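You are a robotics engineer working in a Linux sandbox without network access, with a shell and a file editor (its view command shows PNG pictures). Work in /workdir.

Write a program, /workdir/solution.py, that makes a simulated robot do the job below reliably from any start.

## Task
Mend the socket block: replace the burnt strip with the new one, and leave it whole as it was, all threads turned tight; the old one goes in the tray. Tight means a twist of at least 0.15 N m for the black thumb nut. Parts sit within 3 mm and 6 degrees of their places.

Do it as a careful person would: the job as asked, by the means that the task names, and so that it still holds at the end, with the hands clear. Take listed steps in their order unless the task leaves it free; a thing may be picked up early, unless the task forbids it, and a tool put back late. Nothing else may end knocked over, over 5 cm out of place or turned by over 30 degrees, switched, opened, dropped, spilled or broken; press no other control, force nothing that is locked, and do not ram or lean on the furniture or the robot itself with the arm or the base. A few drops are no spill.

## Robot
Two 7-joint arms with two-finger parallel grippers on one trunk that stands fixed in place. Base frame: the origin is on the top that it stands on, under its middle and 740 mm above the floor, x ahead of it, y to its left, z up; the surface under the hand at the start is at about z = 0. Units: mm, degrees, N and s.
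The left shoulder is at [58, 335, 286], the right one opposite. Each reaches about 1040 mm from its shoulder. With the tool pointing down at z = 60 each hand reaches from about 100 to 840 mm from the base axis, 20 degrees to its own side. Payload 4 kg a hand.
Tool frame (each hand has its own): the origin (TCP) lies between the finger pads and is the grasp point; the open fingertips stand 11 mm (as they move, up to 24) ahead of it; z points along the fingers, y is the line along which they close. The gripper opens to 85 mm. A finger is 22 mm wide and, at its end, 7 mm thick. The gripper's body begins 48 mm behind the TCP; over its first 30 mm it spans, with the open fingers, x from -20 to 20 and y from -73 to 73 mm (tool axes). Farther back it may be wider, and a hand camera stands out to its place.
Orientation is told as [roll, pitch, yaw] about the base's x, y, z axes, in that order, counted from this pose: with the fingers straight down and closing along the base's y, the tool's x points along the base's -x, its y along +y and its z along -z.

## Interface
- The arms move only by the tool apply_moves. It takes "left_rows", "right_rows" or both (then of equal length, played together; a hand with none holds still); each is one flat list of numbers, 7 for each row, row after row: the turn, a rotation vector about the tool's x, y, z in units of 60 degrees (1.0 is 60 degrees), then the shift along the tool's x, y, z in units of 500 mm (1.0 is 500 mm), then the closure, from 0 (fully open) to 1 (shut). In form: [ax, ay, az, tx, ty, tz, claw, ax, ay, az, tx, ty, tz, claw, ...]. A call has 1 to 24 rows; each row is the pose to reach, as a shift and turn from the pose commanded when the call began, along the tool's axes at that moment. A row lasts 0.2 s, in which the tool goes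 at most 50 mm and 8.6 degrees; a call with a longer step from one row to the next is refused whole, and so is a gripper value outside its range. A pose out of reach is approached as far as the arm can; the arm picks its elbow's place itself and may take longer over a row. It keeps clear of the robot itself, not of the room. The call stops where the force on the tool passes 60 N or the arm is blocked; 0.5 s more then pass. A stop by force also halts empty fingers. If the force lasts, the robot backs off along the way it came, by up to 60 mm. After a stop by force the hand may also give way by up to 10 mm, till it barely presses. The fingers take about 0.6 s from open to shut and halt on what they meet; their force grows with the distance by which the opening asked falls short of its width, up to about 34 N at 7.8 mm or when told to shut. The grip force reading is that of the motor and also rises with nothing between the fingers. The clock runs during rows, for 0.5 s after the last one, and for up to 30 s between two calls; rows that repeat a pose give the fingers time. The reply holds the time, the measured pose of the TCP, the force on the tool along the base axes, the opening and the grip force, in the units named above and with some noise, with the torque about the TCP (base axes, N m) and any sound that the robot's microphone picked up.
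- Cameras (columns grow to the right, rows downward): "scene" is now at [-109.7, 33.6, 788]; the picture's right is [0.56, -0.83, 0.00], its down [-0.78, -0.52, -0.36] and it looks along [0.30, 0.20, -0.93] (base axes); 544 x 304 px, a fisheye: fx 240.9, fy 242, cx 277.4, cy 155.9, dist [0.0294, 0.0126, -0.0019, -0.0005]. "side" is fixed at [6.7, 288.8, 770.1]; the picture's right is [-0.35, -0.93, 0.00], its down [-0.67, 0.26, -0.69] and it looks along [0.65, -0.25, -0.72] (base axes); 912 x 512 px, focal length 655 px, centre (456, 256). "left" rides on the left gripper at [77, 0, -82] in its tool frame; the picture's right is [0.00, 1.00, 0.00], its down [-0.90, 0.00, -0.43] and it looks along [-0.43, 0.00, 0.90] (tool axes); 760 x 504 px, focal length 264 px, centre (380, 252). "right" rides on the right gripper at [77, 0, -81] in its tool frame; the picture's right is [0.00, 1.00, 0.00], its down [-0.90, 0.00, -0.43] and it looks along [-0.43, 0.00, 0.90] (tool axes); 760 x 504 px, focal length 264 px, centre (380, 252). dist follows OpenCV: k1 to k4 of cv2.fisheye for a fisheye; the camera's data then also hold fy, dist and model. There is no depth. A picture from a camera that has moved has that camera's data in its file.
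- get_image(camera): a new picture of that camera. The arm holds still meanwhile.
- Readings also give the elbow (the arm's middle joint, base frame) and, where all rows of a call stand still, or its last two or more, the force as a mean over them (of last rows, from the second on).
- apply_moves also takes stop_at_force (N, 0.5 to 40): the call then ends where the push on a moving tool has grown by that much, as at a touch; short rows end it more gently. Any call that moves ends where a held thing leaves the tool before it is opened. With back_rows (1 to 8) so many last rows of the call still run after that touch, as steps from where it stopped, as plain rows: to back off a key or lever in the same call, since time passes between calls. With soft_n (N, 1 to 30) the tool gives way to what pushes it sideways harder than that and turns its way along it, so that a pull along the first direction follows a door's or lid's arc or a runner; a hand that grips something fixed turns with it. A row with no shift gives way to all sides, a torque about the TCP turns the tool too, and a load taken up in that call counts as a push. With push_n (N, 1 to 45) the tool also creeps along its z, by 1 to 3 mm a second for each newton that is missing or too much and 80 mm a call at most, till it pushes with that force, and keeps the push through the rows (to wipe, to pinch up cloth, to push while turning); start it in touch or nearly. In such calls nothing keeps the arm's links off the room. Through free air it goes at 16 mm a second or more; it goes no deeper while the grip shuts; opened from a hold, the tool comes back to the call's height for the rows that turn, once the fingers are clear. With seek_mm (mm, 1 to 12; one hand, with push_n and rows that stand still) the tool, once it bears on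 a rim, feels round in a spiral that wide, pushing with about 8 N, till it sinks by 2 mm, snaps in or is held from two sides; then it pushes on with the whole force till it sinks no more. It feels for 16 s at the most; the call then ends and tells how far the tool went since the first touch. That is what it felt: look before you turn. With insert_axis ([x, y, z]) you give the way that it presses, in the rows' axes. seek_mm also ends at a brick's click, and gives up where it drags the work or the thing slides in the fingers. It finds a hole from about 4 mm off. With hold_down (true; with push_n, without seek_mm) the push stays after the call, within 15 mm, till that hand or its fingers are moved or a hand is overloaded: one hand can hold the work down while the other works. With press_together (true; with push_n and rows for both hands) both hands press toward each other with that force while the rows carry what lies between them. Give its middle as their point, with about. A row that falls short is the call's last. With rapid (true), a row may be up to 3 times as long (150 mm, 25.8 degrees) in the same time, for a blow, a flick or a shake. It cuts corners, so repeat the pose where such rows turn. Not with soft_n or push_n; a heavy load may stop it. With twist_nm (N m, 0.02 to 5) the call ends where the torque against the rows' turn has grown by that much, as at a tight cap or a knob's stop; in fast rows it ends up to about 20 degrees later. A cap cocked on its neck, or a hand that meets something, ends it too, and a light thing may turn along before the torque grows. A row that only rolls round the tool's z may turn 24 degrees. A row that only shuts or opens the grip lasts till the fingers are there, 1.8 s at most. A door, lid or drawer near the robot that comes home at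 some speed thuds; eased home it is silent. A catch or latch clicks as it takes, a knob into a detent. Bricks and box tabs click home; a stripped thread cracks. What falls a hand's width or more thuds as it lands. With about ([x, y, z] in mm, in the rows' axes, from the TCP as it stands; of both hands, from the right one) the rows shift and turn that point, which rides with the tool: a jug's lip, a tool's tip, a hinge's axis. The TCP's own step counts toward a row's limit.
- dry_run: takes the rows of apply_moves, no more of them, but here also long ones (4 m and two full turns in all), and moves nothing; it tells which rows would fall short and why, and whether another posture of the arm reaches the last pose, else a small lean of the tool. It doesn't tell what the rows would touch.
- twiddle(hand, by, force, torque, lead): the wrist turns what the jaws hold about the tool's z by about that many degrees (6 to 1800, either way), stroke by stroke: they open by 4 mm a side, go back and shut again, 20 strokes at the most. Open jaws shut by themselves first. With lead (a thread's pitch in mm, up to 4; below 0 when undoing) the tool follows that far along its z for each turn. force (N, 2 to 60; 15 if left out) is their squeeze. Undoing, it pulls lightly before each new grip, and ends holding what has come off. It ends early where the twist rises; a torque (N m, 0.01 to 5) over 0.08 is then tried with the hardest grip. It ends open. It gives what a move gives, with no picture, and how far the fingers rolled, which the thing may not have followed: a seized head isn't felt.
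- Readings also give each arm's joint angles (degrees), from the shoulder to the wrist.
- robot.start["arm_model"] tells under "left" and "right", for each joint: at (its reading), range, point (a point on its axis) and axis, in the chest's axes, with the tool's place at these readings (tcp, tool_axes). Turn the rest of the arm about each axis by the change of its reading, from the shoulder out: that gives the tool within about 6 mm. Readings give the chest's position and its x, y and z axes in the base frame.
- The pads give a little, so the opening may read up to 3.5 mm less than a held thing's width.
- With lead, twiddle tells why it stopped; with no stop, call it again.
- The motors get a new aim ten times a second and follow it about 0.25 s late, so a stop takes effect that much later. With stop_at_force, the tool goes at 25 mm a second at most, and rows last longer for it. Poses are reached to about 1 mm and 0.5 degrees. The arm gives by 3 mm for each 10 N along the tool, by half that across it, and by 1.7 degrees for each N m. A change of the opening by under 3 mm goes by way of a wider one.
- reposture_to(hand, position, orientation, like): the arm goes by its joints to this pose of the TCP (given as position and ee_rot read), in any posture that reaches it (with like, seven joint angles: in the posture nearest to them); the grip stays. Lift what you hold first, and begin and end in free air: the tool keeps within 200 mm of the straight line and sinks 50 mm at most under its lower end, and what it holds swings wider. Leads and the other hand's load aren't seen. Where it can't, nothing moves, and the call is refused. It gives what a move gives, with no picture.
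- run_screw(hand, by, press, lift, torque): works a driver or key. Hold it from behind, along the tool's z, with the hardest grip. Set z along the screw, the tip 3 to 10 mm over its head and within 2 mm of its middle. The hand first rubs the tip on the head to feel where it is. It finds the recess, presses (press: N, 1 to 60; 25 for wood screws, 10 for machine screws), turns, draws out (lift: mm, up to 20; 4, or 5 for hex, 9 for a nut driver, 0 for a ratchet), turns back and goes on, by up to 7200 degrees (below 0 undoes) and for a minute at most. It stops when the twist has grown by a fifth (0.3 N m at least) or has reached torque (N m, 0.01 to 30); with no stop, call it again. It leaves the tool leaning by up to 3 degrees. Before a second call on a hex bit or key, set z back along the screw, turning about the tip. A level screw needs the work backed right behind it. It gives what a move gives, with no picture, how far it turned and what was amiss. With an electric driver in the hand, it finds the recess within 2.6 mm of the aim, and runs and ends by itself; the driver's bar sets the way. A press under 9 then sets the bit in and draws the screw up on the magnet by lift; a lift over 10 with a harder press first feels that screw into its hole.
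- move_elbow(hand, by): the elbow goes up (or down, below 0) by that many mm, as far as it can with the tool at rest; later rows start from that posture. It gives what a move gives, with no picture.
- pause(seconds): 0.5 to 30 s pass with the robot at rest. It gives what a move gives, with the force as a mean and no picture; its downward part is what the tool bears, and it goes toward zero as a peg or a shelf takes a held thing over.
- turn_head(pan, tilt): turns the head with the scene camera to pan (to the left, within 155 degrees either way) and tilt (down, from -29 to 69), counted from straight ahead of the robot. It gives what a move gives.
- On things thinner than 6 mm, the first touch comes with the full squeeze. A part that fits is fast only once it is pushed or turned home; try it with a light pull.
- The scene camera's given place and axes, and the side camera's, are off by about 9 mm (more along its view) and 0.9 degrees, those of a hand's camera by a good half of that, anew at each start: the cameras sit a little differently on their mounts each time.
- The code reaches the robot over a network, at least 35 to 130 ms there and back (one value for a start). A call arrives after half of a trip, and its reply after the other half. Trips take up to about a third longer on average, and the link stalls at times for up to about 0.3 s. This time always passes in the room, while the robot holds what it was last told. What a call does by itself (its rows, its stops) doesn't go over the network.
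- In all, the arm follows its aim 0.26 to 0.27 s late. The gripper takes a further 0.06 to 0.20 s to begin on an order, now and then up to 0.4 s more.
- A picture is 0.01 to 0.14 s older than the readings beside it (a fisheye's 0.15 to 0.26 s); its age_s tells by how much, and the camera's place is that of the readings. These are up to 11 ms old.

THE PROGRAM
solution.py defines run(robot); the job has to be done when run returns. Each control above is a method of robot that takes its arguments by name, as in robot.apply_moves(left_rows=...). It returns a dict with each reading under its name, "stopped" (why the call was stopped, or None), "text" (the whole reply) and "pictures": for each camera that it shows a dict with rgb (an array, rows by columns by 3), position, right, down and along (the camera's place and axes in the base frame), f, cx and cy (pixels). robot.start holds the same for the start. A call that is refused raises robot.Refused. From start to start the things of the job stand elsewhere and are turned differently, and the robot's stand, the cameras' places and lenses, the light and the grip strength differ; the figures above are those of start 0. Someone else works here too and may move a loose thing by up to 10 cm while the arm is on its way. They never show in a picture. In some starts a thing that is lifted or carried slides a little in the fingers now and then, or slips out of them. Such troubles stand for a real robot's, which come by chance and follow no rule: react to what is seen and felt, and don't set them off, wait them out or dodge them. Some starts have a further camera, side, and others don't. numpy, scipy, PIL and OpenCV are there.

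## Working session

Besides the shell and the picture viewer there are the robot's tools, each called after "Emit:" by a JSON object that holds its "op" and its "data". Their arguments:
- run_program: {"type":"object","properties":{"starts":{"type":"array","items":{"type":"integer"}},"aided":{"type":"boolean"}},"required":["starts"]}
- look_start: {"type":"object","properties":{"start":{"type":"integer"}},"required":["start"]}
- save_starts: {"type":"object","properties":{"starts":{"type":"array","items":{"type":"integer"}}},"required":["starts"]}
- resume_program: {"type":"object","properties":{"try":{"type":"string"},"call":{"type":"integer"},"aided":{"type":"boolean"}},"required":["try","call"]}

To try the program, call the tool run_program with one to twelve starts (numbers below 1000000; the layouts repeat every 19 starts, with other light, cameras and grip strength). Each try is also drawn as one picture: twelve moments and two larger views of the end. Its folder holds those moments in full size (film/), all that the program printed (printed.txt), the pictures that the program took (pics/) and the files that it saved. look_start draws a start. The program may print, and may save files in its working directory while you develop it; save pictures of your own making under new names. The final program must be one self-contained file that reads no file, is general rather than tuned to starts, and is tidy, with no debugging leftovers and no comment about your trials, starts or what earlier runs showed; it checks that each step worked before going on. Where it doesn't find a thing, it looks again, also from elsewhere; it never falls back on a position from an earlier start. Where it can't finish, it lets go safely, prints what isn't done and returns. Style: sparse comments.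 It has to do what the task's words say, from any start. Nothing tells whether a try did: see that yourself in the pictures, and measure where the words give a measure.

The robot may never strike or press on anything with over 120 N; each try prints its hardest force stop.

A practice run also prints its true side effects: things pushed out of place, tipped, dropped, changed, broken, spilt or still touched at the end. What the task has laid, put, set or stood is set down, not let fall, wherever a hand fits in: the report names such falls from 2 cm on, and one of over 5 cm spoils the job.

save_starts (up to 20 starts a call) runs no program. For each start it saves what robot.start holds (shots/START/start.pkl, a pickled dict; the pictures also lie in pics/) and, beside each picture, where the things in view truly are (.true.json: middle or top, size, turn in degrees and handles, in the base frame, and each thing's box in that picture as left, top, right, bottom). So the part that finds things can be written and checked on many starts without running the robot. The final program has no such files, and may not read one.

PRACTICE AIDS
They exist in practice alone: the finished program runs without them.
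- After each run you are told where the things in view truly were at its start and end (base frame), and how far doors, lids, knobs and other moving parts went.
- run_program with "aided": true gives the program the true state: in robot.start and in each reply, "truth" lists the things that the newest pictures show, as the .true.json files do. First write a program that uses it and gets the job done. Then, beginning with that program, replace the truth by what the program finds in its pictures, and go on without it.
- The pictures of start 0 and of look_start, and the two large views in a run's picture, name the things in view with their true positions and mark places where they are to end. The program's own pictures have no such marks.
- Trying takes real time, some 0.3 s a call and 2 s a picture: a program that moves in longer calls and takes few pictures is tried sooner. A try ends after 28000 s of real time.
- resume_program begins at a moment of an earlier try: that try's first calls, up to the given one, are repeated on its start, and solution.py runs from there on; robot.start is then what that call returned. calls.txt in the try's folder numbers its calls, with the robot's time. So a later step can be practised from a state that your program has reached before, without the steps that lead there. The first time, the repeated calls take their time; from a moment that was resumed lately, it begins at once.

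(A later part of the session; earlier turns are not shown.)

```bash
cd /workdir; sed -n 420,930p src/d_job.py
```

```text
        if not self.comes_free(arm):
            self.let_go(arm)
            raise Setback('a part does not come free')
        arm.go(arm.corrected(way[0]), 8)
        for corner in way[1:]:
            self.still_held(arm)
            arm.go(corner, 25)
        self.still_held(arm)

    def comes_free(self, arm):
        """Lifts the grip a little, or more while the block is held down; if that stays a pull, it goes back."""
        start = arm.aim
        for _ in range(1 if self.holding is None else 3):
            arm.shift(UP * 5, 2, rest=3)
            if arm.force[2] > -1.8:
                return True
        arm.go(start, 2)
        return False

    def still_held(self, arm):
        if not self.load.kind.fills(arm.width):
            raise Setback(f'the {self.load.kind.name} slipped out of the fingers')

    def check_hold(self, arm):
        """Looks whether the part has slid in the fingers, and takes note of it."""
        kind, shots, pose = self.load.kind, [self.eyes.shoot(arm)], arm.pose @ self.held
        fits = [fit(kind.marks, shots, pose.moved(-UP * down), TILTED if kind.long else SUNK) for down in (0, 7)]
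        sure, seen = max(((agreement(kind.marks[0], shots, seen)[0], seen) for seen in fits), key=lambda pair: pair[0])
        slide = pose.inverse() @ seen
        if sure < .6 or norm(slide.p) > 12 or slide.tilt > 10:
            raise Setback(f'the {kind.name} does not sit well in the fingers')
        if norm(slide.p[::2]) > (3.5 if kind is NEW else 2) or slide.tilt > (2.5 if kind is NEW else 1.5):
            self.held = self.held @ Pose(slide.p * (1, 0, 1), spin(rotvec(slide.R) * ACROSS))

    def let_go(self, arm):
        part, self.load = self.load, None
        part.pose = arm.pose @ self.held
        arm.grip(min(part.kind.opening, 22) if part.kind is NEW and self.on_block(part) else part.kind.opening)
        self.back_off(arm)

    def touch_down(self, arm, end, beyond, force):
        """Lowers the tool till it touches, slowly at the last; gives its height above the end pose."""
        if arm.pose.p[2] < end.p[2] + 14 or not arm.go(arm.corrected(end.moved(UP * 10)), 5, stop_at_force=force):
            arm.go(arm.corrected(end.moved(-UP * beyond)), 2, stop_at_force=force)
        self.still_held(arm)
        return arm.pose.p[2] - end.p[2]

    def set_down(self, arm, end):
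        part = self.load
        self.carry(arm, end)
        if not -8 < self.touch_down(arm, end, 10, 3) < 12:
            self.solids[f'doubt {len(self.solids)}'], part.spot = part.solid(end @ self.held), None
            raise Setback(f'the {part.kind.name} did not come down on a bare place')
        self.let_go(arm)

    def park(self, part):
        self.set_down(self.worker, self.tool_for(part.kind, self.held, self.spot(part)))
        part.pose = flat((*part.pose.p[:2], part.spot.p[2]), part.pose.heading)
        part.steady = True

    def put_in(self, end, mouth, force):
        """Brings the held part over its place, which it meets at the height of the mouth, and feels it in."""
        arm, kind, target, snaps = self.worker, self.load.kind, end @ self.held, self.rig.snaps
        self.carry(arm, end)
        if kind is not NUT:
            self.check_hold(arm)
        end = target @ self.held.inverse()
        above = end.moved(UP * (mouth + 2.5))
        if arm.pose.p[2] > above.p[2] + 4:
            arm.settle(Pose((*end.p[:2], arm.pose.p[2]), end.R), .8)
            if arm.go(arm.corrected(above), 4, stop_at_force=force) and arm.pose.p[2] > above.p[2] + 4:
                raise Setback(f'the {kind.name} met something above its place')
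        arm.settle(above, .5, 4)
        arm.go(arm.corrected(end.moved(-UP * 5)), 2, stop_at_force=force)
        feels = [dict(force=3, circle=circle) for circle in (1.5, 2.5, 2.5, 3.5)] if kind.long else \
            [dict(force=force), dict(force=10, seek_mm=3), dict(force=10, seek_mm=5)]
        height, slack = arm.pose.p[2], 1.
        while height > end.p[2] + slack and not (kind is OUTLET and self.rig.snaps > snaps):
            self.still_held(arm)
            if not feels:
                raise Setback(f'the {kind.name} does not go into its place')
            height, slack = arm.press(**feels.pop(0)), 2.
        self.still_held(arm)

    def hold_pose(self, u, heading, lean):
        z, width = (STUD_TOP - 11, 6) if u in STUDS else (OUTLET_TOP, 0)
        point = self.block.at((u + (0 if u in STUDS else -2), 0, z))
        return pinch(point, self.block.heading + heading, lean, 0, width, 180)

    def plan_hold(self, u, outlet):
        """The helper's pose and posture on the block that leave the worker the most room."""
        worker, helper = self.worker, self.helper
        grip = pinch(outlet.pose.p, self.block.heading, 0, OUTLET.clear, OUTLET.held)
        there = self.tool_for(OUTLET, grip.inverse() @ outlet.pose, self.spot(outlet))
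        postures = [worker.solve(pose) for pose in (grip, grip.moved(UP * 45), there.moved(UP * 45), there)]
        balls = np.vstack([worker.balls(q, OUTLET.opening) for q in postures if q is not None])
        solids = [self.solids['table'], self.solids['leaflet'], self.tray.solid()]
        options = []
        for heading, lean, swivel in product((-20, -10, 0, 10, 20), (30, 38), (-30, -15, 0, 15, 30)):
            pose = self.hold_pose(u, heading, lean)
            q = helper.solve(pose, swivel)
            if q is not None and helper.solve(pose.moved(UP * 30), swivel) is not None:
                own = helper.balls(q, 20)
                room = min(apart(own[:25], balls), 60) + min(apart(own, balls), 30)
                if min(solid.gap(own) for solid in solids) > 10 and self.wall.gap(own) > 0:
                    options.append((room - .05 * abs(swivel) - .05 * abs(heading), heading, lean, swivel))
        if not options:
            raise Stuck('the other hand can not hold the block down')
        _, heading, lean, swivel = max(options)
        return self.hold_pose(u, heading, lean), swivel

    def hold_block(self, u, outlet):
        """The helper holds the block down, on an outlet or by a stud."""
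        arm = self.helper
        pose, swivel = self.plan_hold(u, outlet)
        arm.grip(20. if u in STUDS else 0.)
        above = pose.moved(UP * 30)
        self.travel(arm, above, arm.solve(above, swivel))
        arm.settle(pose.moved(UP * 14), 1.)
        self.holding = u
        if u in STUDS:
            arm.go(arm.corrected(pose), 4, stop_at_force=5)
            arm.grip(0.)
            if not 2 < arm.width < 10:
                raise Setback('the other hand missed the stud')
        elif not arm.go(arm.corrected(pose.moved(-UP * 5)), 3, stop_at_force=3):
            raise Setback('the other hand did not find the block')
        arm.push([arm.aim] * 4, 12, hold_down=True)
        arm.aim = arm.pose

    def release_block(self):
        if self.holding is not None:
            if self.holding in STUDS:
                self.helper.grip(20.)
            self.holding = None
            self.helper.shift(UP * 30 - self.helper.aim.R[:, 2] * 10, 15)

    def recover(self):
        """Frees both hands: what is held goes to its spot if it can, else straight down."""
        part, arm = self.load, self.carrier
        if part and arm is self.worker:
            with suppress(Setback):
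                self.still_held(arm)
                self.park(part)
        if self.load:
            with suppress(Setback):
                self.still_held(arm)
                arm.shift(-UP * 100, 3, stop_at_force=3)
            self.let_go(arm)
            part.pose = flat((*part.pose.p[:2], min(part.pose.p[2], BOARD_TOP + 30 * self.on_block(part))),
                             part.pose.heading)
        self.release_block()
        for arm in self.rig.arms:
            if arm.pose.p[2] < 100:
                arm.grip(min(85, max(arm.opening, arm.width + 10)))
                self.back_off(arm)
        if self.block:
            self.rest(self.helper)


# ---------------------------------------------------------------- the job

class Job(Handler):
    def __init__(self, robot):
        super().__init__(robot)
        self.tried = []

    def far_grips(self, strip):
        """Leaning pinches of the strip, the plainest first; a skew one swings it round as the fingers shut."""
        solids, things = self.obstacles((self.new,)), self.obstacles(('table', 'board', self.new))
        options = []
        for arm, along, way, skew, lean in product(self.rig.arms, range(-84, 85, 12), (0, 180), range(-50, 51, 10),
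                                                   (0, 20, 35, 45, 53, 60, 66)):
            point, heading = strip.at(AHEAD * along), strip.heading + way + skew
            astray = abs(wrap(heading - arm.azimuth(point)))
            if astray < 70 and abs(along) + 18 / np.cos(np.radians(skew)) + abs(skew) / 8 < 104:
                stretch = max(0, norm(arm.wrist(pinch(point, heading, lean, 3, NEW.held))) - 700)
                cost = abs(skew) + .7 * lean + .2 * abs(along) + .3 * astray + .7 * stretch + 35 * (arm is self.helper)
                options.append((cost, arm, point, heading, lean, skew))
        for _, arm, point, heading, lean, skew in sorted(options, key=lambda option: option[0]):
            opening = min(80, 34 + 40 * np.tan(np.radians(abs(skew))))
            for clear in (3, 7):
                grip = pinch(point, heading, lean, clear, NEW.held)
                if arm.reaches(grip) and all(solid.gap(placed(grip, hand_balls(width))) > 0
                                             for width in (opening, NEW.held) for solid in solids):
                    swept = np.vstack([placed(strip.turned(angle, point), NEW.balls + (0, 0, 0, -2))
                                       for angle in np.linspace(0, skew, 6)[1:]])
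                    if all(solid.gap(swept) > 0 for solid in things if skew):
                        yield arm, grip, point, opening, strip.turned(skew, point)
                    break

    def stages(self):
        """Places on the board for the strip; those from which it can be fitted cost least."""
        solids, home = self.obstacles(('table', 'board', self.new)), self.block @ self.new.home
        away = norm(self.new.pose.p - self.worker.shoulder)
        stages = []
        for u, v, heading in product(range(-120, 321, 40), range(-170, 61, 20), range(-90, 90, 15)):
            pose = self.block @ flat((u, v, BOARD_TOP), heading)
            balls = placed(pose, NEW.balls)
            if board_inset(self.block, balls[:, :3]).min() < 10 or min(solid.gap(balls) for solid in solids) < 18:
                continue
            distance = norm(pose.p - self.worker.shoulder)
            if self.choose_grip(self.new, pose, home, (0,), 12):
                stages.append((.3 * abs(heading), pose))
            elif self.choose_grip(self.new, pose, home, slack=12):
                stages.append((50 + .3 * abs(heading), pose))
            elif distance < away - 60:
                stages.append((distance, pose))
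        return stages

    def plan_fetch(self):
        solids, things = self.obstacles((self.new,)), self.obstacles(('table', 'board', self.new))
        stages, plans = self.stages(), []
        for count, (arm, grip, point, opening, strip) in enumerate(self.far_grips(self.new.pose)):
            if count > 80 or len(plans) > 5:
                break
            away = UP * 35 - grip.R[:, 2] * 20
            start = self.posture(arm, grip.moved(away), solids, 4)
            descent = start is not None and arm.trace(start, between(grip.moved(away), grip, 10))
            tried = any(norm(grip.p - old.p) < 15 and norm(rotvec(grip.R.T @ old.R)) < 12 for old in self.tried)
            if tried or not descent or self.gap(arm, descent[-1], solids) < 0:
                continue
            held = grip.inverse() @ strip
            load, ends = placed(held, NEW.balls), []
            for cost, stage in stages:
                end = self.tool_for(NEW, held, stage, facing(grip))
                turn = abs(wrap(stage.heading - strip.heading, 180))
                ends.append((cost + .3 * norm(end.p - grip.p) + .5 * turn, end))
            ends = ((cost, end) for cost, end in sorted(ends, key=lambda entry: entry[0]) if arm.reaches(end)
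                    and all(solid.gap(placed(end, hand_balls(30))) > 4 for solid in things))
            for _, (cost, end) in zip(range(12), ends):
                if self.lowest_way(arm, descent[-1], grip, end, load, solids):
                    plans.append((cost, arm, grip, point, opening, away, start, end))
                    break
            if plans and plans[-1][0] < 400:
                break
        return min(plans, key=lambda plan: plan[0])[1:] if plans else None

    def fetch_strip(self):
        """Brings the new strip to where the worker can take it upright."""
        for _ in range(5):
            if self.choose_grip(self.new, self.new.pose, self.block @ self.new.home):
                return
            self.rest(self.worker)
            plan = self.plan_fetch()
            if plan is None:
                self.tried.clear()
                raise Setback('neither hand can get at the new strip')
            arm, grip, point, opening, away, start, end = plan
            self.tried.append(grip)
            self.reach_for(arm, self.new, grip, opening, away, start)
            self.close_on(arm, self.new, point)
            self.set_down(arm, end)
            self.rest(self.helper)
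            self.locate(self.new)
        raise Setback('the new strip is still out of reach')

    def lay_out(self):
        self.locate(self.new)
        self.fetch_strip()
        for part in (*self.outlets, *self.nuts, self.cover):
            self.spot(part)

    def plan_strokes(self, nut):
        """The lean, middle heading and half sweep of the longest strokes that the arm can give the nut."""
        arm, point = self.worker, self.block.at(nut.home.p) + UP * 25
        middle, best = arm.azimuth(point), None
        for lean in (0, 20, 28):
            q = arm.solve(pinch(point, middle, lean, NUT.clear, NUT.held))
            for half in (150, 120, 90, 70, 60, 55, 50, 45, 40, 30) if q is not None else ():
                ways = [self.stroke(point, lean, middle, middle + side * half, 0, 8) for side in (-1, 1)]
                if all(self.passes(arm, arm.trace(q, way), [self.solids['leaflet']], margin=15) for way in ways):
                    best = (lean, middle, half) if best is None or half > best[2] + 15 else best
                    break
        if best is None:
            raise Stuck('a thumb nut is out of reach')
        return best

    @staticmethod
    def stroke(point, lean, start, end, rise=0., step=None):
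        n = max(1, int(np.ceil(abs(end - start) / (step or (8 if lean else 22)))))
        return [pinch(point + UP * rise * k / n, start + (end - start) * k / n, lean, NUT.clear, NUT.held)
                for k in range(1, n + 1)]

    def heading_near(self, middle):
        return middle + wrap(facing(self.worker.aim) - middle)

    def turn_to(self, point, lean, middle, heading, rise=0., step=None, **options):
        """Turns the hand round the nut's axis."""
        arm, now = self.worker, self.heading_near(middle)
        start = pinch(point, now, lean, NUT.clear, NUT.held)
        if norm(start.p - arm.aim.p) > .01 or norm(rotvec(start.R.T @ arm.aim.R)) > .01:
            arm.go(start, 10)
        return arm.play(self.stroke(point, lean, now, heading, rise, step), **options)

    def regrip(self, point, lean, middle, heading):
        if abs(self.heading_near(middle) - heading) > 2:
            self.worker.grip(NUT.opening)
            self.turn_to(point, lean, middle, heading)
        self.worker.grip(0.)
        if not NUT.fills(self.worker.width):
            raise Setback('the fingers lost the thumb nut')

    def unscrew(self, nut):
        arm, point = self.worker, self.block.at(nut.home.p)
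        lean, middle, half = self.plan_strokes(nut)
        start, end, lead = middle - half, middle + half, PITCH * half / 180
        risen = np.clip(nut.pose.p[2] - point[2] - 1, 0, THREAD)
        arm.opening, nut.steady = NUT.opening, False
        self.travel(arm, pinch(point + UP * 30, middle, lean, NUT.clear, NUT.held))
        self.turn_to(point + UP * 30, lean, middle, start)
        arm.settle(pinch(point + UP * (risen + 18), start, lean, NUT.clear, NUT.held), .8)
        self.descend(arm, nut, pinch(point + UP * risen, start, lean, NUT.clear, NUT.held))
        while risen < 2 * THREAD:
            here = point + UP * min(risen, THREAD)
            nut.pose = flat(here)
            self.regrip(here, lean, middle, start)
            self.turn_to(here, lean, middle, end, lead if lean and risen < THREAD else 0)
            risen += lead
            if risen > THREAD + .1:
                self.note_hold(arm, nut, here)
                if self.comes_free(arm):
                    self.turn_to(point + UP * (THREAD + 8), lean, middle, middle)
                    return
                self.load = None
        raise Setback('a thumb nut does not come off')

    def tighten(self, point, lean, middle, half):
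        """Turns the nut on in small steps from a fresh grip; gives the highest twist over three steps running."""
        arm, twists, best = self.worker, [], 0.
        self.regrip(point, lean, middle, middle + half)
        for pose in self.stroke(point, lean, middle + half, middle - half, step=4):
            arm.go(pose)
            twists.append(arm.torque[2] + np.cross(arm.pose.p - point, arm.force)[2] / 1000)
            best = max(best, sum(twists[-3:]) / 3)
            if best > FIRM:
                break
        return best

    def screw_on(self, nut, lean, middle, half):
        arm, point, left, twists = self.worker, self.block.at(nut.home.p), THREAD, []
        self.load, nut.pose = None, flat(point + UP * THREAD)
        while left > -THREAD:
            start = self.heading_near(middle)
            lead = PITCH * (start - middle + half) / 360
            met = self.turn_to(point + UP * max(left, 0), lean, middle, middle - half,
                               -lead if lean and left > 0 else 0, 5 if left - lead < .7 else None, twist_nm=.12)
            left -= PITCH * (start - self.heading_near(middle)) / 360
            here = point + UP * max(left, 0)
            if met:
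                twists.append(self.tighten(here, lean, middle, min(half, 45)))
                left -= PITCH / 6
            # A weak grip slips off the lobes before the nut is firm; then it has to be tight twice over.
            if max(twists, default=0) > FIRM or sum(twist > TIGHT for twist in twists) > 1:
                arm.grip(NUT.opening)
                self.back_off(arm)
                return
            self.regrip(here, lean, middle, middle + half)
        raise Setback('a thumb nut does not draw tight')

    def on_stud(self, nut):
        off = nut.pose.p - self.block.at(nut.home.p)
        return norm(off[:2]) < 8 and -5 < off[2] < THREAD + 3

    def remove(self, part):
        """Takes a thumb nut or the cover off the block and puts it aside."""
        self.check_block()
        self.locate(part)
        if not self.parked(part):
            self.unscrew(part) if part.kind is NUT and self.on_stud(part) else self.take(part, self.spot(part))
            self.park(part)

    def remove_outlet(self, outlet):
        arm, last = self.worker, outlet is self.outlets[-1]
        u = STUDS[-1] if last else OUTLETS[-1]
        if self.holding is None:
            self.check_block()
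            self.locate(outlet)
            if self.parked(outlet):
                return
        if self.at_home(outlet) and self.holding != u:
            self.release_block()
            self.travel(arm, pinch(self.spot(outlet).p + UP * 60, self.block.heading, 0, 0, 40))
            self.hold_block(u, outlet)
        self.take(outlet, self.spot(outlet))
        self.park(outlet)
        if last:
            self.release_block()
            self.rest(self.helper)
            self.rig.snaps = 0

    def in_tray(self):
        ends = self.tray.pose.local(self.burnt.pose.at(box(*BURNT.size)))
        return np.all(np.abs(ends) < np.array(TRAY.size) / (2, 2, 1) + (0, 0, 3))

    def discard_strip(self):
        self.locate(self.tray)
        self.check_block()
        self.locate(self.burnt)
        if not self.in_tray():
            target = self.tray.pose @ Pose(UP * TRAY_FLOOR)
            self.take(self.burnt, target)
            self.set_down(self.worker, self.tool_for(BURNT, self.held, target))
            self.locate(self.burnt)
            self.locate(self.tray)
        if not self.in_tray():
            raise Setback('the burnt strip is not in the tray')

    def found_home(self, part):
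        self.locate(part)
        if self.on_block(part) and not self.at_home(part):
            with suppress(Setback):
                self.check_block()
            part.steady = False
            self.locate(part)
        return self.at_home(part)

    def fit(self, part, mouth, force):
        if self.on_block(part) and self.found_home(part):
            return
        if self.on_block(part):
            self.take(part, self.spot(part))
            self.park(part)
        self.check_block()
        self.locate(part)
        if part is self.new:
            self.fetch_strip()
        target = self.block @ part.home
        self.take(part, target)
        self.put_in(self.tool_for(part.kind, self.held, target), mouth, force)
        self.let_go(self.worker)
        if not self.found_home(part):
            raise Setback(f'the {part.kind.name} is not in its place')

    def fit_nut(self, nut):
        self.check_block()
        lean, middle, half = self.plan_strokes(nut)
        self.locate(nut)
        target = (self.block @ nut.home).moved(UP * THREAD)
        if self.on_stud(nut):
            self.unscrew(nut)
        else:
            self.take(nut, target, (lean,))
        self.put_in(self.tool_for(NUT, self.held, target, middle), 6, 6)
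        self.screw_on(nut, lean, middle, half)
        nut.pose = self.block @ nut.home
        if not self.found_home(nut):
            raise Setback('a thumb nut is tight before it is down')

    def press_outlets(self):
        """Presses the outlets down, unless all have been heard to snap home and stay there."""
        arm = self.worker
        if self.rig.snaps < len(self.outlets):
            self.check_block()
            arm.grip(0.)
            for outlet in self.outlets:
                top = pinch(outlet.pose.at(UP * OUTLET.size[2]), self.block.heading, 0, 0, 0)
                self.travel(arm, top.moved(UP * 12))
                if not arm.go(arm.corrected(top.moved(-UP * 8)), 2, stop_at_force=3):
                    raise Setback('the fingers did not find an outlet')
                arm.press(12)
                arm.shift(UP * 20)
            self.rig.snaps = len(self.outlets)

    def steps(self):
        ends = list(zip(('far', 'near'), self.nuts))
        places = list(zip(('far', 'middle', 'near'), self.outlets))
        return [('find the block', self.find_block),
                ('find the tray and the new strip', self.look_round),
                ('bring the new strip within reach', self.lay_out),
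                *[(f'take off the {end} thumb nut', self.remove, nut) for end, nut in ends],
                ('take off the cover', self.remove, self.cover),
                *[(f'pull off the {place} outlet', self.remove_outlet, outlet) for place, outlet in places],
                ('put the burnt strip in the tray', self.discard_strip),
                ('fit the new strip', self.fit, self.new, 5, 5),
                *[(f'snap on the {place} outlet', self.fit, outlet, 6, 8) for place, outlet in places],
                ('put on the cover', self.fit, self.cover, 16, 5),
                ('see that the outlets are home', self.press_outlets),
                *[(f'screw the {end} thumb nut tight', self.fit_nut, nut) for end, nut in reversed(ends)],
                ('see that the outlets stayed home', self.press_outlets),
                ('take the hand away', lambda: self.rest(self.worker))]

    def attempt(self, step, *arguments, tries=7):
        for _ in range(tries):
            try:
                return step(*arguments)
            except MISHAPS as mishap:
                print(f'Setback: {mishap}.')
                with suppress(*MISHAPS):
                    self.recover()
        raise Stuck('a step failed every time')


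def run(robot):
    job = Job(robot)
    steps = job.steps()
    try:
        while steps:
            job.attempt(*steps[0][1:])
            steps.pop(0)
        print('The socket block is mended and the burnt strip is in the tray.')
    except Stuck as reason:
        with suppress(Stuck, *MISHAPS):
            job.recover()
            if job.block:
                job.rest(job.worker)
        print(f'Stopped, as {reason}. Not done: {"; ".join(step[0] for step in steps)}.')
```

```bash
cd /workdir; cat src/c_sight.py; cat src/z_dev.py
```

```text
# ---------------------------------------------------------------- seeing

# Which of a thing's own three shifts and three turns a fit may change.
LYING, LEVELLED, TILTED, SUNK = [0, 1, 5], [0, 1, 2, 5], [0, 1, 2, 4, 5], [1, 2]


def ramp(value, low, high):
    return np.clip((value - low) / (high - low), 0, 1)


def finger_hulls(width):
    tip, half = tip_ahead(width), width / 2
    pad = [(x, half + y, tip - z) for x in (-11, 11) for y, z in ((0, 0), (7.5, 0), (0, 38), (14, 38))]
    links = [(x, half + y, tip - z) for x in (-18, 18) for y, z in ((0, 38), (20, 40), (28, 52))]
    links += [(x, y, z) for x in (-20, 20) for y, z in ((0, -85), (46 + width / 4, -58), (45, -100))]
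    return [np.array(hull) * (1, side, 1) for hull in (pad, links) for side in (-1, 1)] + [box(44, 70, -55, -100)]


class Shot:
    """A picture and its camera. Colours are counted from that of the wood in it."""

    def __init__(self, picture):
        self.given = Pose(picture['position'], np.array([picture[axis] for axis in ('right', 'down', 'along')]).T)
        self.camera = self.given
        self.focal = np.array([picture['f'], picture.get('fy', picture['f'])])
        self.centre = np.array([picture['cx'], picture['cy']]) - .5
        self.fisheye = picture['dist'] if picture.get('model') == 'fisheye' else None
        rgb = np.float32(picture['rgb']) + 4
        sample = np.log(rgb[::4, ::4].reshape(-1, 3))
        sample = sample[sample[:, 1] > np.log(40)]
        tint, wood = sample - sample[:, 1:2], np.array([.14, 0, -.3])
        for within in (.16, .1, .08):
            near = norm(tint - wood) < within
            wood = np.median(tint[near], axis=0)
        self.rgb = rgb / np.float32(np.exp(wood + np.median(sample[near, 1])))
        self.seen, self.maps = np.ones(rgb.shape[:2], bool), {}

    def colour(self, name):
        if name not in self.maps:
            r, g, b = np.moveaxis(self.rgb, 2, 0)

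            def pin():
                around = cv2.morphologyEx(self.rgb, cv2.MORPH_CLOSE, np.ones((21, 21)))
                return (ramp(1 - g / around[..., 1], .1, .6) * ramp(around[..., 1], .75, .9)
                        * ramp(around[..., 2] / around[..., 0], 1.15, 1.3) * ramp(b / r, 1.05, 1.2))
            self.maps[name] = {
                'red': lambda: ramp(r / g, 1.2, 2.2) * ramp(b / g, .7, .95),
                'brass': lambda: ramp(b / g, .85, .55) * ramp(r / g, 1.8, 1.3),
                'orange': lambda: ramp(r - g, .08, .22) * ramp(b / g, 1.25, 1.1),
                'grey': lambda: ramp(b / r, 1.08, 1.35),
                'paper': lambda: ramp(b / r, 1.08, 1.3) * ramp(g, .9, 1.15),
                'white': lambda: ramp(b / r, 1.08, 1.3) * ramp(g, 1.1, 1.4),
                'slate': lambda: ramp(b / r, 1.1, 1.45) * ramp(g, .12, .26) * ramp(g, .9, .7),
                'black': lambda: ramp(2.5 * r - 1.5 * b, .6, .25) * ramp(g, .9, .65),
                'scorched': lambda: ramp(b / r, 1.25, .95) * ramp(r, .65, .5),
                'wood': lambda: ramp(np.hypot(np.log(r / g), np.log(b / g)), .24, .16) * ramp(g, .45, .6),
                'pin': pin}[name]()
        return self.maps[name]

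    def pixels(self, points):
        local = self.camera.local(points)
        if self.fisheye is None:
            return local[..., :2] / np.maximum(local[..., 2:], 1e-3) * self.focal + self.centre
        out = norm(local[..., :2])[..., None] + 1e-9
        angle = np.arctan2(out, local[..., 2:])
        return local[..., :2] / out * angle * np.polyval([*self.fisheye[::-1], 1], angle ** 2) * self.focal + self.centre

    def around(self, corners, margin, stride=1):
        """The pixels, as columns and rows, of the box around these points."""
        pixels, size = self.pixels(corners), self.seen.shape[::-1]
        low, high = (np.clip(end, 0, size).astype(int) for end in (pixels.min(0) - margin, pixels.max(0) + margin))
        return np.mgrid[low[0]:high[0]:stride, low[1]:high[1]:stride].reshape(2, -1).T

    def depth(self, pieces, pose, pixels):
        """How many pixels deep inside the outline of the pieces each pixel lies."""
        rays, depth = (pixels - self.centre) / self.focal, np.full(len(pixels), -99.)
        for corners, solid in pieces:
            planes = ConvexHull(np.vstack([self.camera.local(pose.at(corners)), np.zeros(3)])).equations
            sides = planes[np.abs(planes[:, 3]) < 1e-6]
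            sides = sides / norm(sides[:, :2])[:, None] * self.focal[0]
            outside = (sides[:, :2] @ rays.T + sides[:, 2:3]).max(0)
            depth = np.maximum(depth, -outside) if solid else np.minimum(depth, outside)
        return depth

    def hide(self, corners, pose, margin=2):
        pixels = self.around(pose.at(corners), margin)
        column, row = pixels[self.depth([(corners, 1)], pose, pixels) > -margin].T
        self.seen[row, column] = False

    def sample(self, colour, points):
        """The colour's strength at these points of the room, and whether they are in view."""
        pixels = np.float32(self.pixels(points).clip(-9, 9999))
        return [cv2.remap(np.float32(image), pixels, None, cv2.INTER_LINEAR)
                for image in (self.colour(colour) * self.seen, self.seen)]


def fit(looks, shots, pose, ways, blurs=(3., 1.5, .7)):
    """Moves the pose till the looks cover their colours in the shots."""
    def moved(x):
        change = np.zeros(6)
        change[ways] = x
        return pose @ Pose(change[:3], spin(change[3:]))
    x = np.zeros(len(ways))
    for blur in blurs:
        bands = []
        for look, shot in product(looks, shots):
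            pixels = shot.around(moved(x).at(look.corners), 4 * blur, 1 + int(blur / 1.4))
            pixels = pixels[np.abs(shot.depth(look.pieces, moved(x), pixels)) < 2.5 * blur + 1]
            pixels = pixels[shot.seen[pixels[:, 1], pixels[:, 0]]]
            image = cv2.GaussianBlur(shot.colour(look.colour), (0, 0), blur)
            bands.append((look, shot, pixels, image[pixels[:, 1], pixels[:, 0]]))

        def misfit(x):
            return np.concatenate([expit(shot.depth(look.pieces, moved(x), pixels) / (.6 * blur + .15)) - seen
                                   for look, shot, pixels, seen in bands] + [.05 * x])
        x = least_squares(misfit, x, bounds=(-50, 50), loss='soft_l1', f_scale=.25, x_scale='jac', ftol=1e-4,
                          max_nfev=10).x
    return moved(x)


def agreement(look, shots, pose):
    """How well, from 0 to 1, the look and its border match the colour, and what share of it is in view."""
    samples, shown = [], 0
    for shot in shots:
        pixels = shot.around(pose.at(look.corners), 5)
        depth = shot.depth(look.pieces, pose, pixels)
        near = shot.seen[pixels[:, 1], pixels[:, 0]] & (depth > -4)
        samples.append((depth[near], shot.colour(look.colour)[pixels[near, 1], pixels[near, 0]]))
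        spread = np.linspace(look.corners.min(0), look.corners.max(0), 20)[None]
        shown = max(shown, shot.sample(look.colour, pose.at(spread))[1].mean())
    depth, image = np.hstack(samples)
    both = np.array([expit(depth / .4), image])
    inside, border = (2 * a @ b / max(a @ a + b @ b, 1) for a, b in (both, 1 - both[:, depth < 4]))
    return min(inside, border + .15), shown


def plan(look, heading, step, border):
    """The look as it shows from straight above, less a border that has to be free of its colour."""
    size = int((norm(look.corners[:, :2]).max() + border) / step) + 2
    image = np.zeros((2 * size + 1, 2 * size + 1), np.uint8)
    for corners, solid in look.pieces:
        points = np.int32((flat(np.zeros(3), heading).at(corners)[:, :2] / step + size) * 16)
        cv2.fillConvexPoly(image, cv2.convexHull(points), solid, shift=4)
    zone = cv2.dilate(image, cv2.getStructuringElement(cv2.MORPH_ELLIPSE, (2 * round(border / step) + 1,) * 2))
    return np.float32(image / image.sum() - (zone - image) / min(image.sum(), (zone - image).sum()))


def overhead(colour, shots, points):
    """The colour's strength at a grid of points, as a mean over the shots that show them."""
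    strength, seen = np.sum([shot.sample(colour, points) for shot in shots], axis=0)
    return strength / np.maximum(seen, 1)


def square(radius, step):
    line = np.arange(-radius, radius + step, step)
    return np.dstack([*np.meshgrid(line, line), np.zeros((len(line), len(line)))])


def sightings(looks, shots, middle, radius, step, count=4, period=180):
    """The likeliest level poses for the looks within the radius, the best first."""
    reach, border = max(norm(look.corners[:, :2]).max() for look in looks), 3 * step
    offsets = square(radius + reach + border, step)
    maps = [overhead(look.colour, shots, middle + offsets + UP * look.corners[:, 2].max()) for look in looks]
    best, turn = np.full(maps[0].shape, -9.), np.zeros(maps[0].shape)
    for heading in np.arange(0, period, np.degrees(2.5 * step / reach)):
        score = np.mean([cv2.filter2D(image, -1, plan(look, heading, step, border), borderType=cv2.BORDER_CONSTANT)
                         for look, image in zip(looks, maps)], axis=0)
        best, turn = np.maximum(best, score), np.where(score > best, heading, turn)
    best[norm(offsets) > radius] = -9
    for _ in range(count):
        at = np.unravel_index(best.argmax(), best.shape)
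        if best[at] > .1:
            yield flat(middle + offsets[at], turn[at])
        best[norm(offsets - offsets[at]) < 12 * step] = -9


def confirm(kind, shots, guess, ways=LYING):
    """The thing's pose next to the guess, and how surely it is there."""
    pose = fit(kind.marks, shots, guess, ways)
    match, shown = agreement(kind.marks[0], shots, pose)
    return pose, match * ramp(shown, .3, .6)


def find(kind, shots, near, radius, others=(), ways=LYING):
    """The pose of such a thing within the radius, on the same level and none of the others; or None."""
    pose, sure = confirm(kind, shots, near, ways)
    if sure > .78 and norm((pose.p - near.p)[:2]) < 6:
        return pose
    found = []
    for guess in sightings(kind.looks, shots, near.p, radius, kind.step):
        if all(norm((guess.p - other.p)[:2]) > 15 for other in others):
            guess = flat(guess.p, near.heading + wrap(guess.heading - near.heading, kind.period))
            pose, sure = confirm(kind, shots, guess, ways)
            if sure > .7:
                found.append((sure - norm(pose.p - near.p) / 3000, pose))
    return max(found, key=lambda entry: entry[0])[1] if found else None


def rough_blocks(shots):
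    """Where the block may be, going by its orange cover and white outlets; each points away from the robot."""
    looks = [SHELL.repeated([UP * BASE_TOP]), Look('paper', *FACE.repeated(SEATS).pieces)]
    for pose in sightings(looks, shots, AHEAD * 300, 900, 4., 2):
        yield flat(pose.p, bearing(pose.p) + wrap(pose.heading - bearing(pose.p), 180))


def find_leaflet(shots, block):
    """The standing leaflet's pose, going by the edge of its front on the table; or None."""
    edge = [Look(colour, (box(420, 36, 0) + ACROSS * v, 1)) for colour, v in (('paper', -18), ('wood', 18))]
    found = []
    for foot in sightings(edge, shots, block.p, 600, 6., period=360):
        pose = fit([LEAFLET], shots, foot @ Pose(-ACROSS * 96), LYING, (8., 4., 2.))
        if overhead('wood', shots, pose.at([[(-230, 70, 0), (230, 70, 0)]])).max() > .4:
            found.append((agreement(LEAFLET, shots, pose)[0], pose))
    sure, pose = max(found, key=lambda entry: entry[0], default=(0, None))
    return pose if sure > .7 else None


def bare_wood(shots, block):
    """A test of whether the shots show nothing but wood at given points."""
    radius, step = 500, 2.
    points = block.at(square(radius, step) + UP * BOARD_TOP / 2)
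    wood = np.max([shot.sample('wood', points)[0] for shot in shots], axis=0)
    wood = cv2.medianBlur(np.uint8(wood > .5), 5)

    def bare(points):
        column, row = ((block.local(points)[:, :2] + radius) / step).astype(int).clip(0, len(wood) - 1).T
        return wood[row, column] > 0
    return bare


class Eyes:
    def __init__(self, rig):
        self.rig, self.leaflet = rig, None
        self.first = {name: Shot(picture) for name, picture in rig.robot.start['pictures'].items()}
        self.mounts = {arm: Pose(np.zeros(3)) for arm in rig.arms}
        for arm in rig.arms:
            self.prepare(self.first[arm.side], arm)

    def picture(self, camera):
        return Shot(self.rig.ask('get_image', camera=camera)['pictures'][camera])

    def shoot(self, arm):
        self.rig.call('pause', seconds=.5)
        return self.prepare(self.picture(arm.side), arm)

    def prepare(self, shot, arm):
        shot.camera = shot.given @ self.mounts[arm]
        for corners in finger_hulls(arm.width):
            shot.hide(corners, arm.pose)
        if self.leaflet is not None:
            shot.hide(LEAFLET.corners, self.leaflet, 6)
        return shot

    def calibrate(self, arm, shots, block):
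        """Works out how the camera sits on its hand, and where the block is, from the outlets' pin holes."""
        pins, marks = np.array([(0, -8, 18), (0, 8, 18)]), []
        for shot, seat in product(shots, SEATS):
            outlet = find(OUTLET, [shot], block @ flat(seat), 25, ways=LEVELLED)
            if outlet is not None:
                marks.append((shot, pins + seat, shot.pixels(outlet.at(pins))))
        if len(marks) < 10:
            raise Setback('the outlets do not show well enough')

        def misfit(x):
            for shot in shots:
                shot.camera = shot.given @ Pose(x[:3], spin(x[3:6]))
            pose = block @ flat(x[6:9], x[9])
            misses = [(shot.pixels(pose.at(points)) - pixels).ravel() for shot, points, pixels in marks]
            return np.concatenate([*misses, [.5 * x[8]]])
        x = least_squares(misfit, np.zeros(10), loss='soft_l1', f_scale=.3).x
        if np.median(np.abs(misfit(x))) > .5:
            raise Setback('the views of the block do not agree')
        self.mounts[arm] = Pose(x[:3], spin(x[3:6]))
        return block @ flat(x[6:9], x[9])




# DEV instrumentation
import pickle, sys, time, traceback
np.set_printoptions(precision=1, suppress=True, linewidth=220)
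DEV = dict(t=0, log=[], trace=open('trace.txt', 'w'), truth=[], job=None)
NAMES = {'thumb nut': 'thumb nut', 'cover': 'block cover', 'outlet': 'white outlet', 'new strip': 'new strip', 'burnt strip': 'burnt strip', 'tray': 'tray'}
def note(*a):
    line = ' '.join(['%.0f' % DEV['t']] + [('%.2f' % v if isinstance(v, float) else str(v)) for v in a])
    DEV['trace'].write('## ' + line + '\n'); DEV['trace'].flush()
_print = print
def print(*a):
    note(*a); _print('%.0f' % DEV['t'], *a, flush=True)
def stack():
    names, fr = [], sys._getframe(2)
    while fr:
        if fr.f_code.co_name not in ('wrapped', 'play', 'go', 'attempt', 'run', 'shift', 'shoot', '<module>', 'ask', 'picture', 'push') and fr.f_globals is globals(): names.append(fr.f_code.co_name)
        fr = fr.f_back
    return names
def true_of(kind, pose):
    c = [t for t in DEV['truth'] if NAMES.get(kind.name, '?') in t['name'] and 'centre' in t]
    if not c: return ''
    mid = pose.at(UP * kind.size[2] / 2); t = min(c, key=lambda t: norm(mid - t['centre']))
    return 'err %s yaw %.1f truetilt %s' % ((mid - t['centre']) @ flat((0, 0, 0), DEV['job'].block.heading).R, wrap(pose.heading - t['yaw'], kind.period), t.get('tilt'))
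def hook(cls, name, after):
    inner = getattr(cls, name)
    def wrapped(self, *a, **k):
        r = inner(self, *a, **k); after(self, r, *a, **k); return r
    setattr(cls, name, wrapped)
class Spy:
    def __init__(self, robot): self._r, self.n = robot, 0
    def __getattr__(self, name):
        f = getattr(self._r, name)
        if name in ('start', 'Refused'): return f
        def wrapped(**k):
            r = f(**k); self.n += 1; job = DEV['job']; names = stack()
            if 'truth' in r and name == 'get_image': DEV['truth'] = r['truth']
            if name == 'get_image':
                DEV['log'].append(dict(tag=' '.join(names), cam=k['camera'], truth=[t for t in r.get('truth', []) if 'centre' in t], n=self.n,
                                       arms={a.side: (a.pose.p, a.pose.R, a.q, a.width) for a in job.rig.arms}, mounts={a.side: (m.p, m.R) for a, m in job.eyes.mounts.items()},
                                       held=job.load and (job.load.kind.name, job.held.p, job.held.R), block=job.block and (job.block.p, job.block.heading)))
                pickle.dump(DEV['log'], open('log.pkl', 'wb'))
                DEV['trace'].write('%d picture %d %s\n' % (self.n, len(DEV['log']) - 1, names[:4])); return r
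            if name == 'pause': DEV['t'] = r['t']; return r
            DEV['t'] = r['t']; DEV['last'] = r; side = k.get('hand') or ('right' if 'right_rows' in k else 'left' if 'left_rows' in k else job.worker.side)
            DEV['trace'].write('%d %.1f %s %s %s p%s w%.1f g%.0f f%s tq%s %s %s\n' % (self.n, r['t'], side[0], '<'.join(names[1:4]), {a: b for a, b in k.items() if 'rows' not in a and a not in ('hand', 'position', 'orientation', 'like', 'insert_axis')} or '', r[side + '_position'], r[side + '_gripper_width'], r[side + '_finger_force'], r.get(side + '_mean force', r[side + '_wrist_force']), r[side + '_wrist_torque'], r['stopped'] or '', r.get('heard') or ''))
            if job.load and 'truth' in r:
                DEV['truth'] = r['truth']; T = Pose(r[job.carrier.side + '_position'], Rotation.from_euler('xyz', r[job.carrier.side + '_ee_rot'], degrees=True).as_matrix() @ LEVEL)
                DEV['trace'].write('   held %s %s\n' % (job.load.kind.name, true_of(job.load.kind, T @ job.held)))
            DEV['trace'].flush()
            if r.get('heard'): note('  heard', r['heard'], names[1:4])
            if 'seek_mm' in k: note('  seek', r['stopped'], r[side + '_position'], [l for l in r['text'].split('\n') if 'touch' in l or 'seek' in l])
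            return r
        return wrapped
_init = Job.__init__
def init(self, robot): DEV['job'] = self; _init(self, robot if isinstance(robot, Spy) else Spy(robot))
Job.__init__ = init
_attempt = Job.attempt
def attempt(self, step, *a, **k):
    P = lambda p: p and (p.p.tolist(), p.R.tolist())
    DEV.setdefault('states', []).append(dict(n=self.rig.robot.n, block=P(self.block), leaflet=P(self.eyes.leaflet), worker=self.worker.side, snaps=self.rig.snaps, holding=self.holding,
        mounts={a.side: P(m) for a, m in self.eyes.mounts.items()}, parts=[(P(p.pose), P(p.spot), p.steady) for p in self.parts],
        start={k: v for k, v in self.rig.robot.start.items() if k in ('arm_model', 'chest position', 'chest axes')}))
    pickle.dump(DEV['states'], open('states.pkl', 'wb'))
    note('====', getattr(step, '__name__', ''), a[0].kind.name if a else '', 'cpu %.0f' % time.process_time()); return _attempt(self, step, *a, **k)
Job.attempt = attempt
def loc(job, p): return job.block.local(p.p), round(wrap(p.heading - job.block.heading), 1), 'tilt %.1f' % p.tilt
hook(Finder, 'locate', lambda s, r, part: note('  located', part.kind.name, *loc(s, part.pose), true_of(part.kind, part.pose)))
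hook(Finder, 'study', lambda s, r, part, guess: note('  study', part.kind.name, r, *loc(s, part.pose if r else guess), true_of(part.kind, part.pose) if r else ''))
hook(Finder, 'move_block', lambda s, r, b: note('  block', b.p, b.heading))
hook(Eyes, 'calibrate', lambda s, r, arm, *a: note('  mount', s.mounts[arm].p, rotvec(s.mounts[arm].R)))
hook(Finder, 'look_round', lambda s, r: note('  leaflet', s.eyes.leaflet and loc(s, s.eyes.leaflet)))
hook(Job, 'lay_out', lambda s, r: note('  spots', *[s.block.local(p.spot.p).round() for p in s.parts if p.spot]))
hook(Job, 'plan_fetch', lambda s, r: r and note('  fetch', r[0].side, r[1].p, facing(r[1]), 'lean', np.degrees(np.arccos(-r[1].R[2, 2])), r[3], 'to', r[-1].p))
hook(Job, 'tighten', lambda s, r, *a: note('  twist', float(r), 'heading %.0f' % facing(s.worker.pose), s.worker.width))
hook(Handler, 'touch_down', lambda s, r, *a: note('  touch', float(r)))
_lower = Handler.put_in
def lower(s, end, *a):
    try: return _lower(s, end, *a)
    finally: note('  seat', (s.worker.pose.p - end.p) @ s.block.R)
Handler.put_in = lower
hook(Arm, 'press', lambda s, r, *a, **k: note('  press', a, k, float(r), s.pose.p))
_confirm = confirm
def confirm(kind, shots, guess, ways=LYING):
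    r = _confirm(kind, shots, guess, ways)
    DEV['trace'].write('   confirm %s %s ways%s moved %s sure %.2f\n' % (kind.name, stack()[:3], ways, r[0].p - guess.p, r[1])); return r
_check = Handler.check_hold
def check(s, arm):
    before = s.held
    try: return _check(s, arm)
    finally: note('  hold', s.load.kind.name, true_of(s.load.kind, arm.pose @ before), 'changed', s.held.p - before.p, rotvec(before.R.T @ s.held.R))
Handler.check_hold = check
_play = Arm.play
def play(s, way, **o):
    a0, p0 = s.aim.p, s.pose.p
    r = _play(s, way, **o)
    if not r and 'push_n' not in o: DEV['trace'].write('   aim %s %s\n' % (s.side, ' '.join('%.2f' % v for v in (*a0, *p0, *s.aim.p, *s.pose.p, len(way)))))
    return r
Arm.play = play
```

```bash
cd /workdir; bash dev/build.sh; wc -l solution.py; ls dev runs; cat dev/build.sh dev/mk.sh dev/x_state.py dev/x_stat.py dev/allfake.sh
```

```text
1657 solution.py
1657 solution.py
dev:
allfake.sh
build.sh
c1.py
c2.py
cal0.py
col.py
d1.py
d_job_truth.py
data.py
e1.py
e10.py
e11.py
e2.py
e3.py
e4.py
e5.py
e6.py
e7.py
e8.py
e9.py
fake.py
k1.py
k2.py
kin.py
lib0.py
lib1.py
mk.sh
model.py
mont.py
o2.py
ortho.py
ov.py
ov2.py
pr.sh
sub.py
t1.py
t2.py
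t3.py
t4.py
t5.py
t6.py
t_core.py
tr.py
u1.py
u2.py
u3.py
u4.py
u5.py
x_cov.py
x_model.py
x_nut.py
x_stat.py
x_state.py

runs:
002_start0
003_start3
004_start3
005_start3
006_start0
007_start0
008_start0
009_start0
010_start0
011_start0
012_start0
013_start19
013_start30
014_start40
014_start41
014_start53
014_start56
015_start0
016_start58
016_start61
016_start63
016_start65
016_start70
016_start73
017_start73
018_start73
019_start24
019_start26
019_start28
019_start29
019_start31
019_start33
019_start36
020_start28
021_start28
cd /workdir; cat src/a_core.py src/b_parts.py src/c_sight.py src/d_job.py > solution.py
[ "$1" = dev ] && cat src/z_dev.py >> solution.py
[ -n "$2" ] && cat $2 >> solution.py
python3 -c "import ast;ast.parse(open('solution.py').read())"; wc -l solution.py
# mk.sh RUN STATE_INDEX script.py
cd /workdir; python3 -c "
import pickle;S=pickle.load(open('runs/$1/states.pkl','rb'))[$2];open('/tmp/x.py','w').write('STATE = '+repr(S)+'\n'+open('dev/x_state.py').read()+open('$3').read());print('call',S['n'])"; bash dev/build.sh dev /tmp/x.py

class Resumed:
    def __init__(s, r):
        s.r = r; s.Refused = r.Refused
        s.start = {**r.pause(seconds=.5), **STATE['start'], 'pictures': {c: r.get_image(camera=c)['pictures'][c] for c in ('left', 'right')}}
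    def __getattr__(s, n): return getattr(s.r, n)
def restored(robot):
    P = lambda p: p and Pose(p[0], np.array(p[1]))
    job = Job(Resumed(robot)); job.block = B = P(STATE['block'])
    job.worker, job.helper = sorted(job.rig.arms, key=lambda a: a.side != STATE['worker']); job.share_work(); job.move_block(B)
    job.eyes.leaflet = L = P(STATE['leaflet']); job.solids['leaflet'] = Solid(L.at(LEAFLET.corners), 8)
    job.eyes.mounts = {a: P(STATE['mounts'][a.side]) for a in job.rig.arms}; job.rig.snaps = STATE['snaps']
    for part, (pose, spot, steady) in zip(job.parts, STATE['parts']): part.pose, part.spot, part.steady = P(pose), P(spot), steady
    def bare(points): l = B.local(points); return (l[..., 1] < 330) & (l[..., 1] > -240) & ~((np.abs(l[..., 0] + 135) < 80) & (np.abs(l[..., 1] - 35) < 48)) & ~((np.abs(l[..., 0]) < 162) & (np.abs(l[..., 1]) < 40))
    job.bare = bare
    return job
def truth_near(job, part):
    c = [t for t in DEV['truth'] if NAMES[part.kind.name] in t['name'] and 'centre' in t]
    return min(c, key=lambda t: norm(part.pose.p - t['centre']), default=None)
def tell(job, t): return t and 'at %s yaw %.0f tilt %d' % (job.block.local(t['centre']).round(), wrap(t['yaw'] - job.block.heading), t['tilt'])
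def drop(job, part, u, v, z, turn=0):
    """Takes the part and lets it fall from that place (bottom height z)."""
    arm = job.worker; target = job.block @ flat((u, v, z), turn)
    job.take(part, target); end = job.tool_for(part.kind, job.held, target)
    arm.go(arm.corrected(Pose((*arm.pose.p[:2], max(end.p[2], arm.pose.p[2] + 5)), arm.pose.R)), 8); arm.go(end, 25); arm.settle(end, 1.)
    arm.opening = part.kind.held + 8; arm.play([arm.aim] * 3)
def trial(job, parts, u, v, z):
    for part in parts:
        if getattr(part, 'bad', False): continue
        try: drop(job, part, part.home.p[0] if u is None else u, v, z)
        except Setback as e: part.bad = True; print('cannot', e); job.recover(); continue
        job.let_go(job.worker); p = part.pose.p * (1, 1, 0) + UP * 20
        job.view(p, 240, job.block.heading); t = truth_near(job, part)
        if t:
            p = np.array(t['centre'])
            for aside in (0, 60, -60): job.view(p, 240 if part.kind.long else 165, job.block.heading, aside=aside)
            t = truth_near(job, part)
        print(part.kind.name, 'from', v, z, tell(job, t), 'pic', len(DEV['log']) - 1)
        part.bad = not t or t['tilt'] > 8
        if t: part.pose = flat((*t['centre'][:2], t['centre'][2] - part.kind.size[2] / 2), t['yaw'])
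        return
def run(robot):
    job = restored(robot)
    for v in (110, 95, 85, 75, 8, 18, 27, 36, 44, 50): trial(job, job.outlets, None, v, 45)
    for v in (110, 100, 85, 78, 60, 45, 36, 30, 22, 12): trial(job, job.nuts, None, v, 62)
    for v in (150, 110, 80, 60, 40, 20): trial(job, [job.cover], None, v, 62)
cd /workdir
(python3 dev/fake.py 0 1 2 3 4 5 6 7 8 9 > /tmp/f1.txt 2>&1 & python3 dev/fake.py 10 11 12 13 14 15 16 17 18 > /tmp/f2.txt 2>&1; wait); cat /tmp/f1.txt /tmp/f2.txt | sed -E 's/np.float64//g; s/([0-9]\.[0-9])[0-9]+/\1/g; s/  */ /g' | cut -c1-150 | uniq | grep -v "^ fetch" | paste -sd" " | sed "s/ \([0-9]* -----\)/\n\1/g" | sed "s/The socket block is mended and the burnt strip is in the tray./ok/"
```

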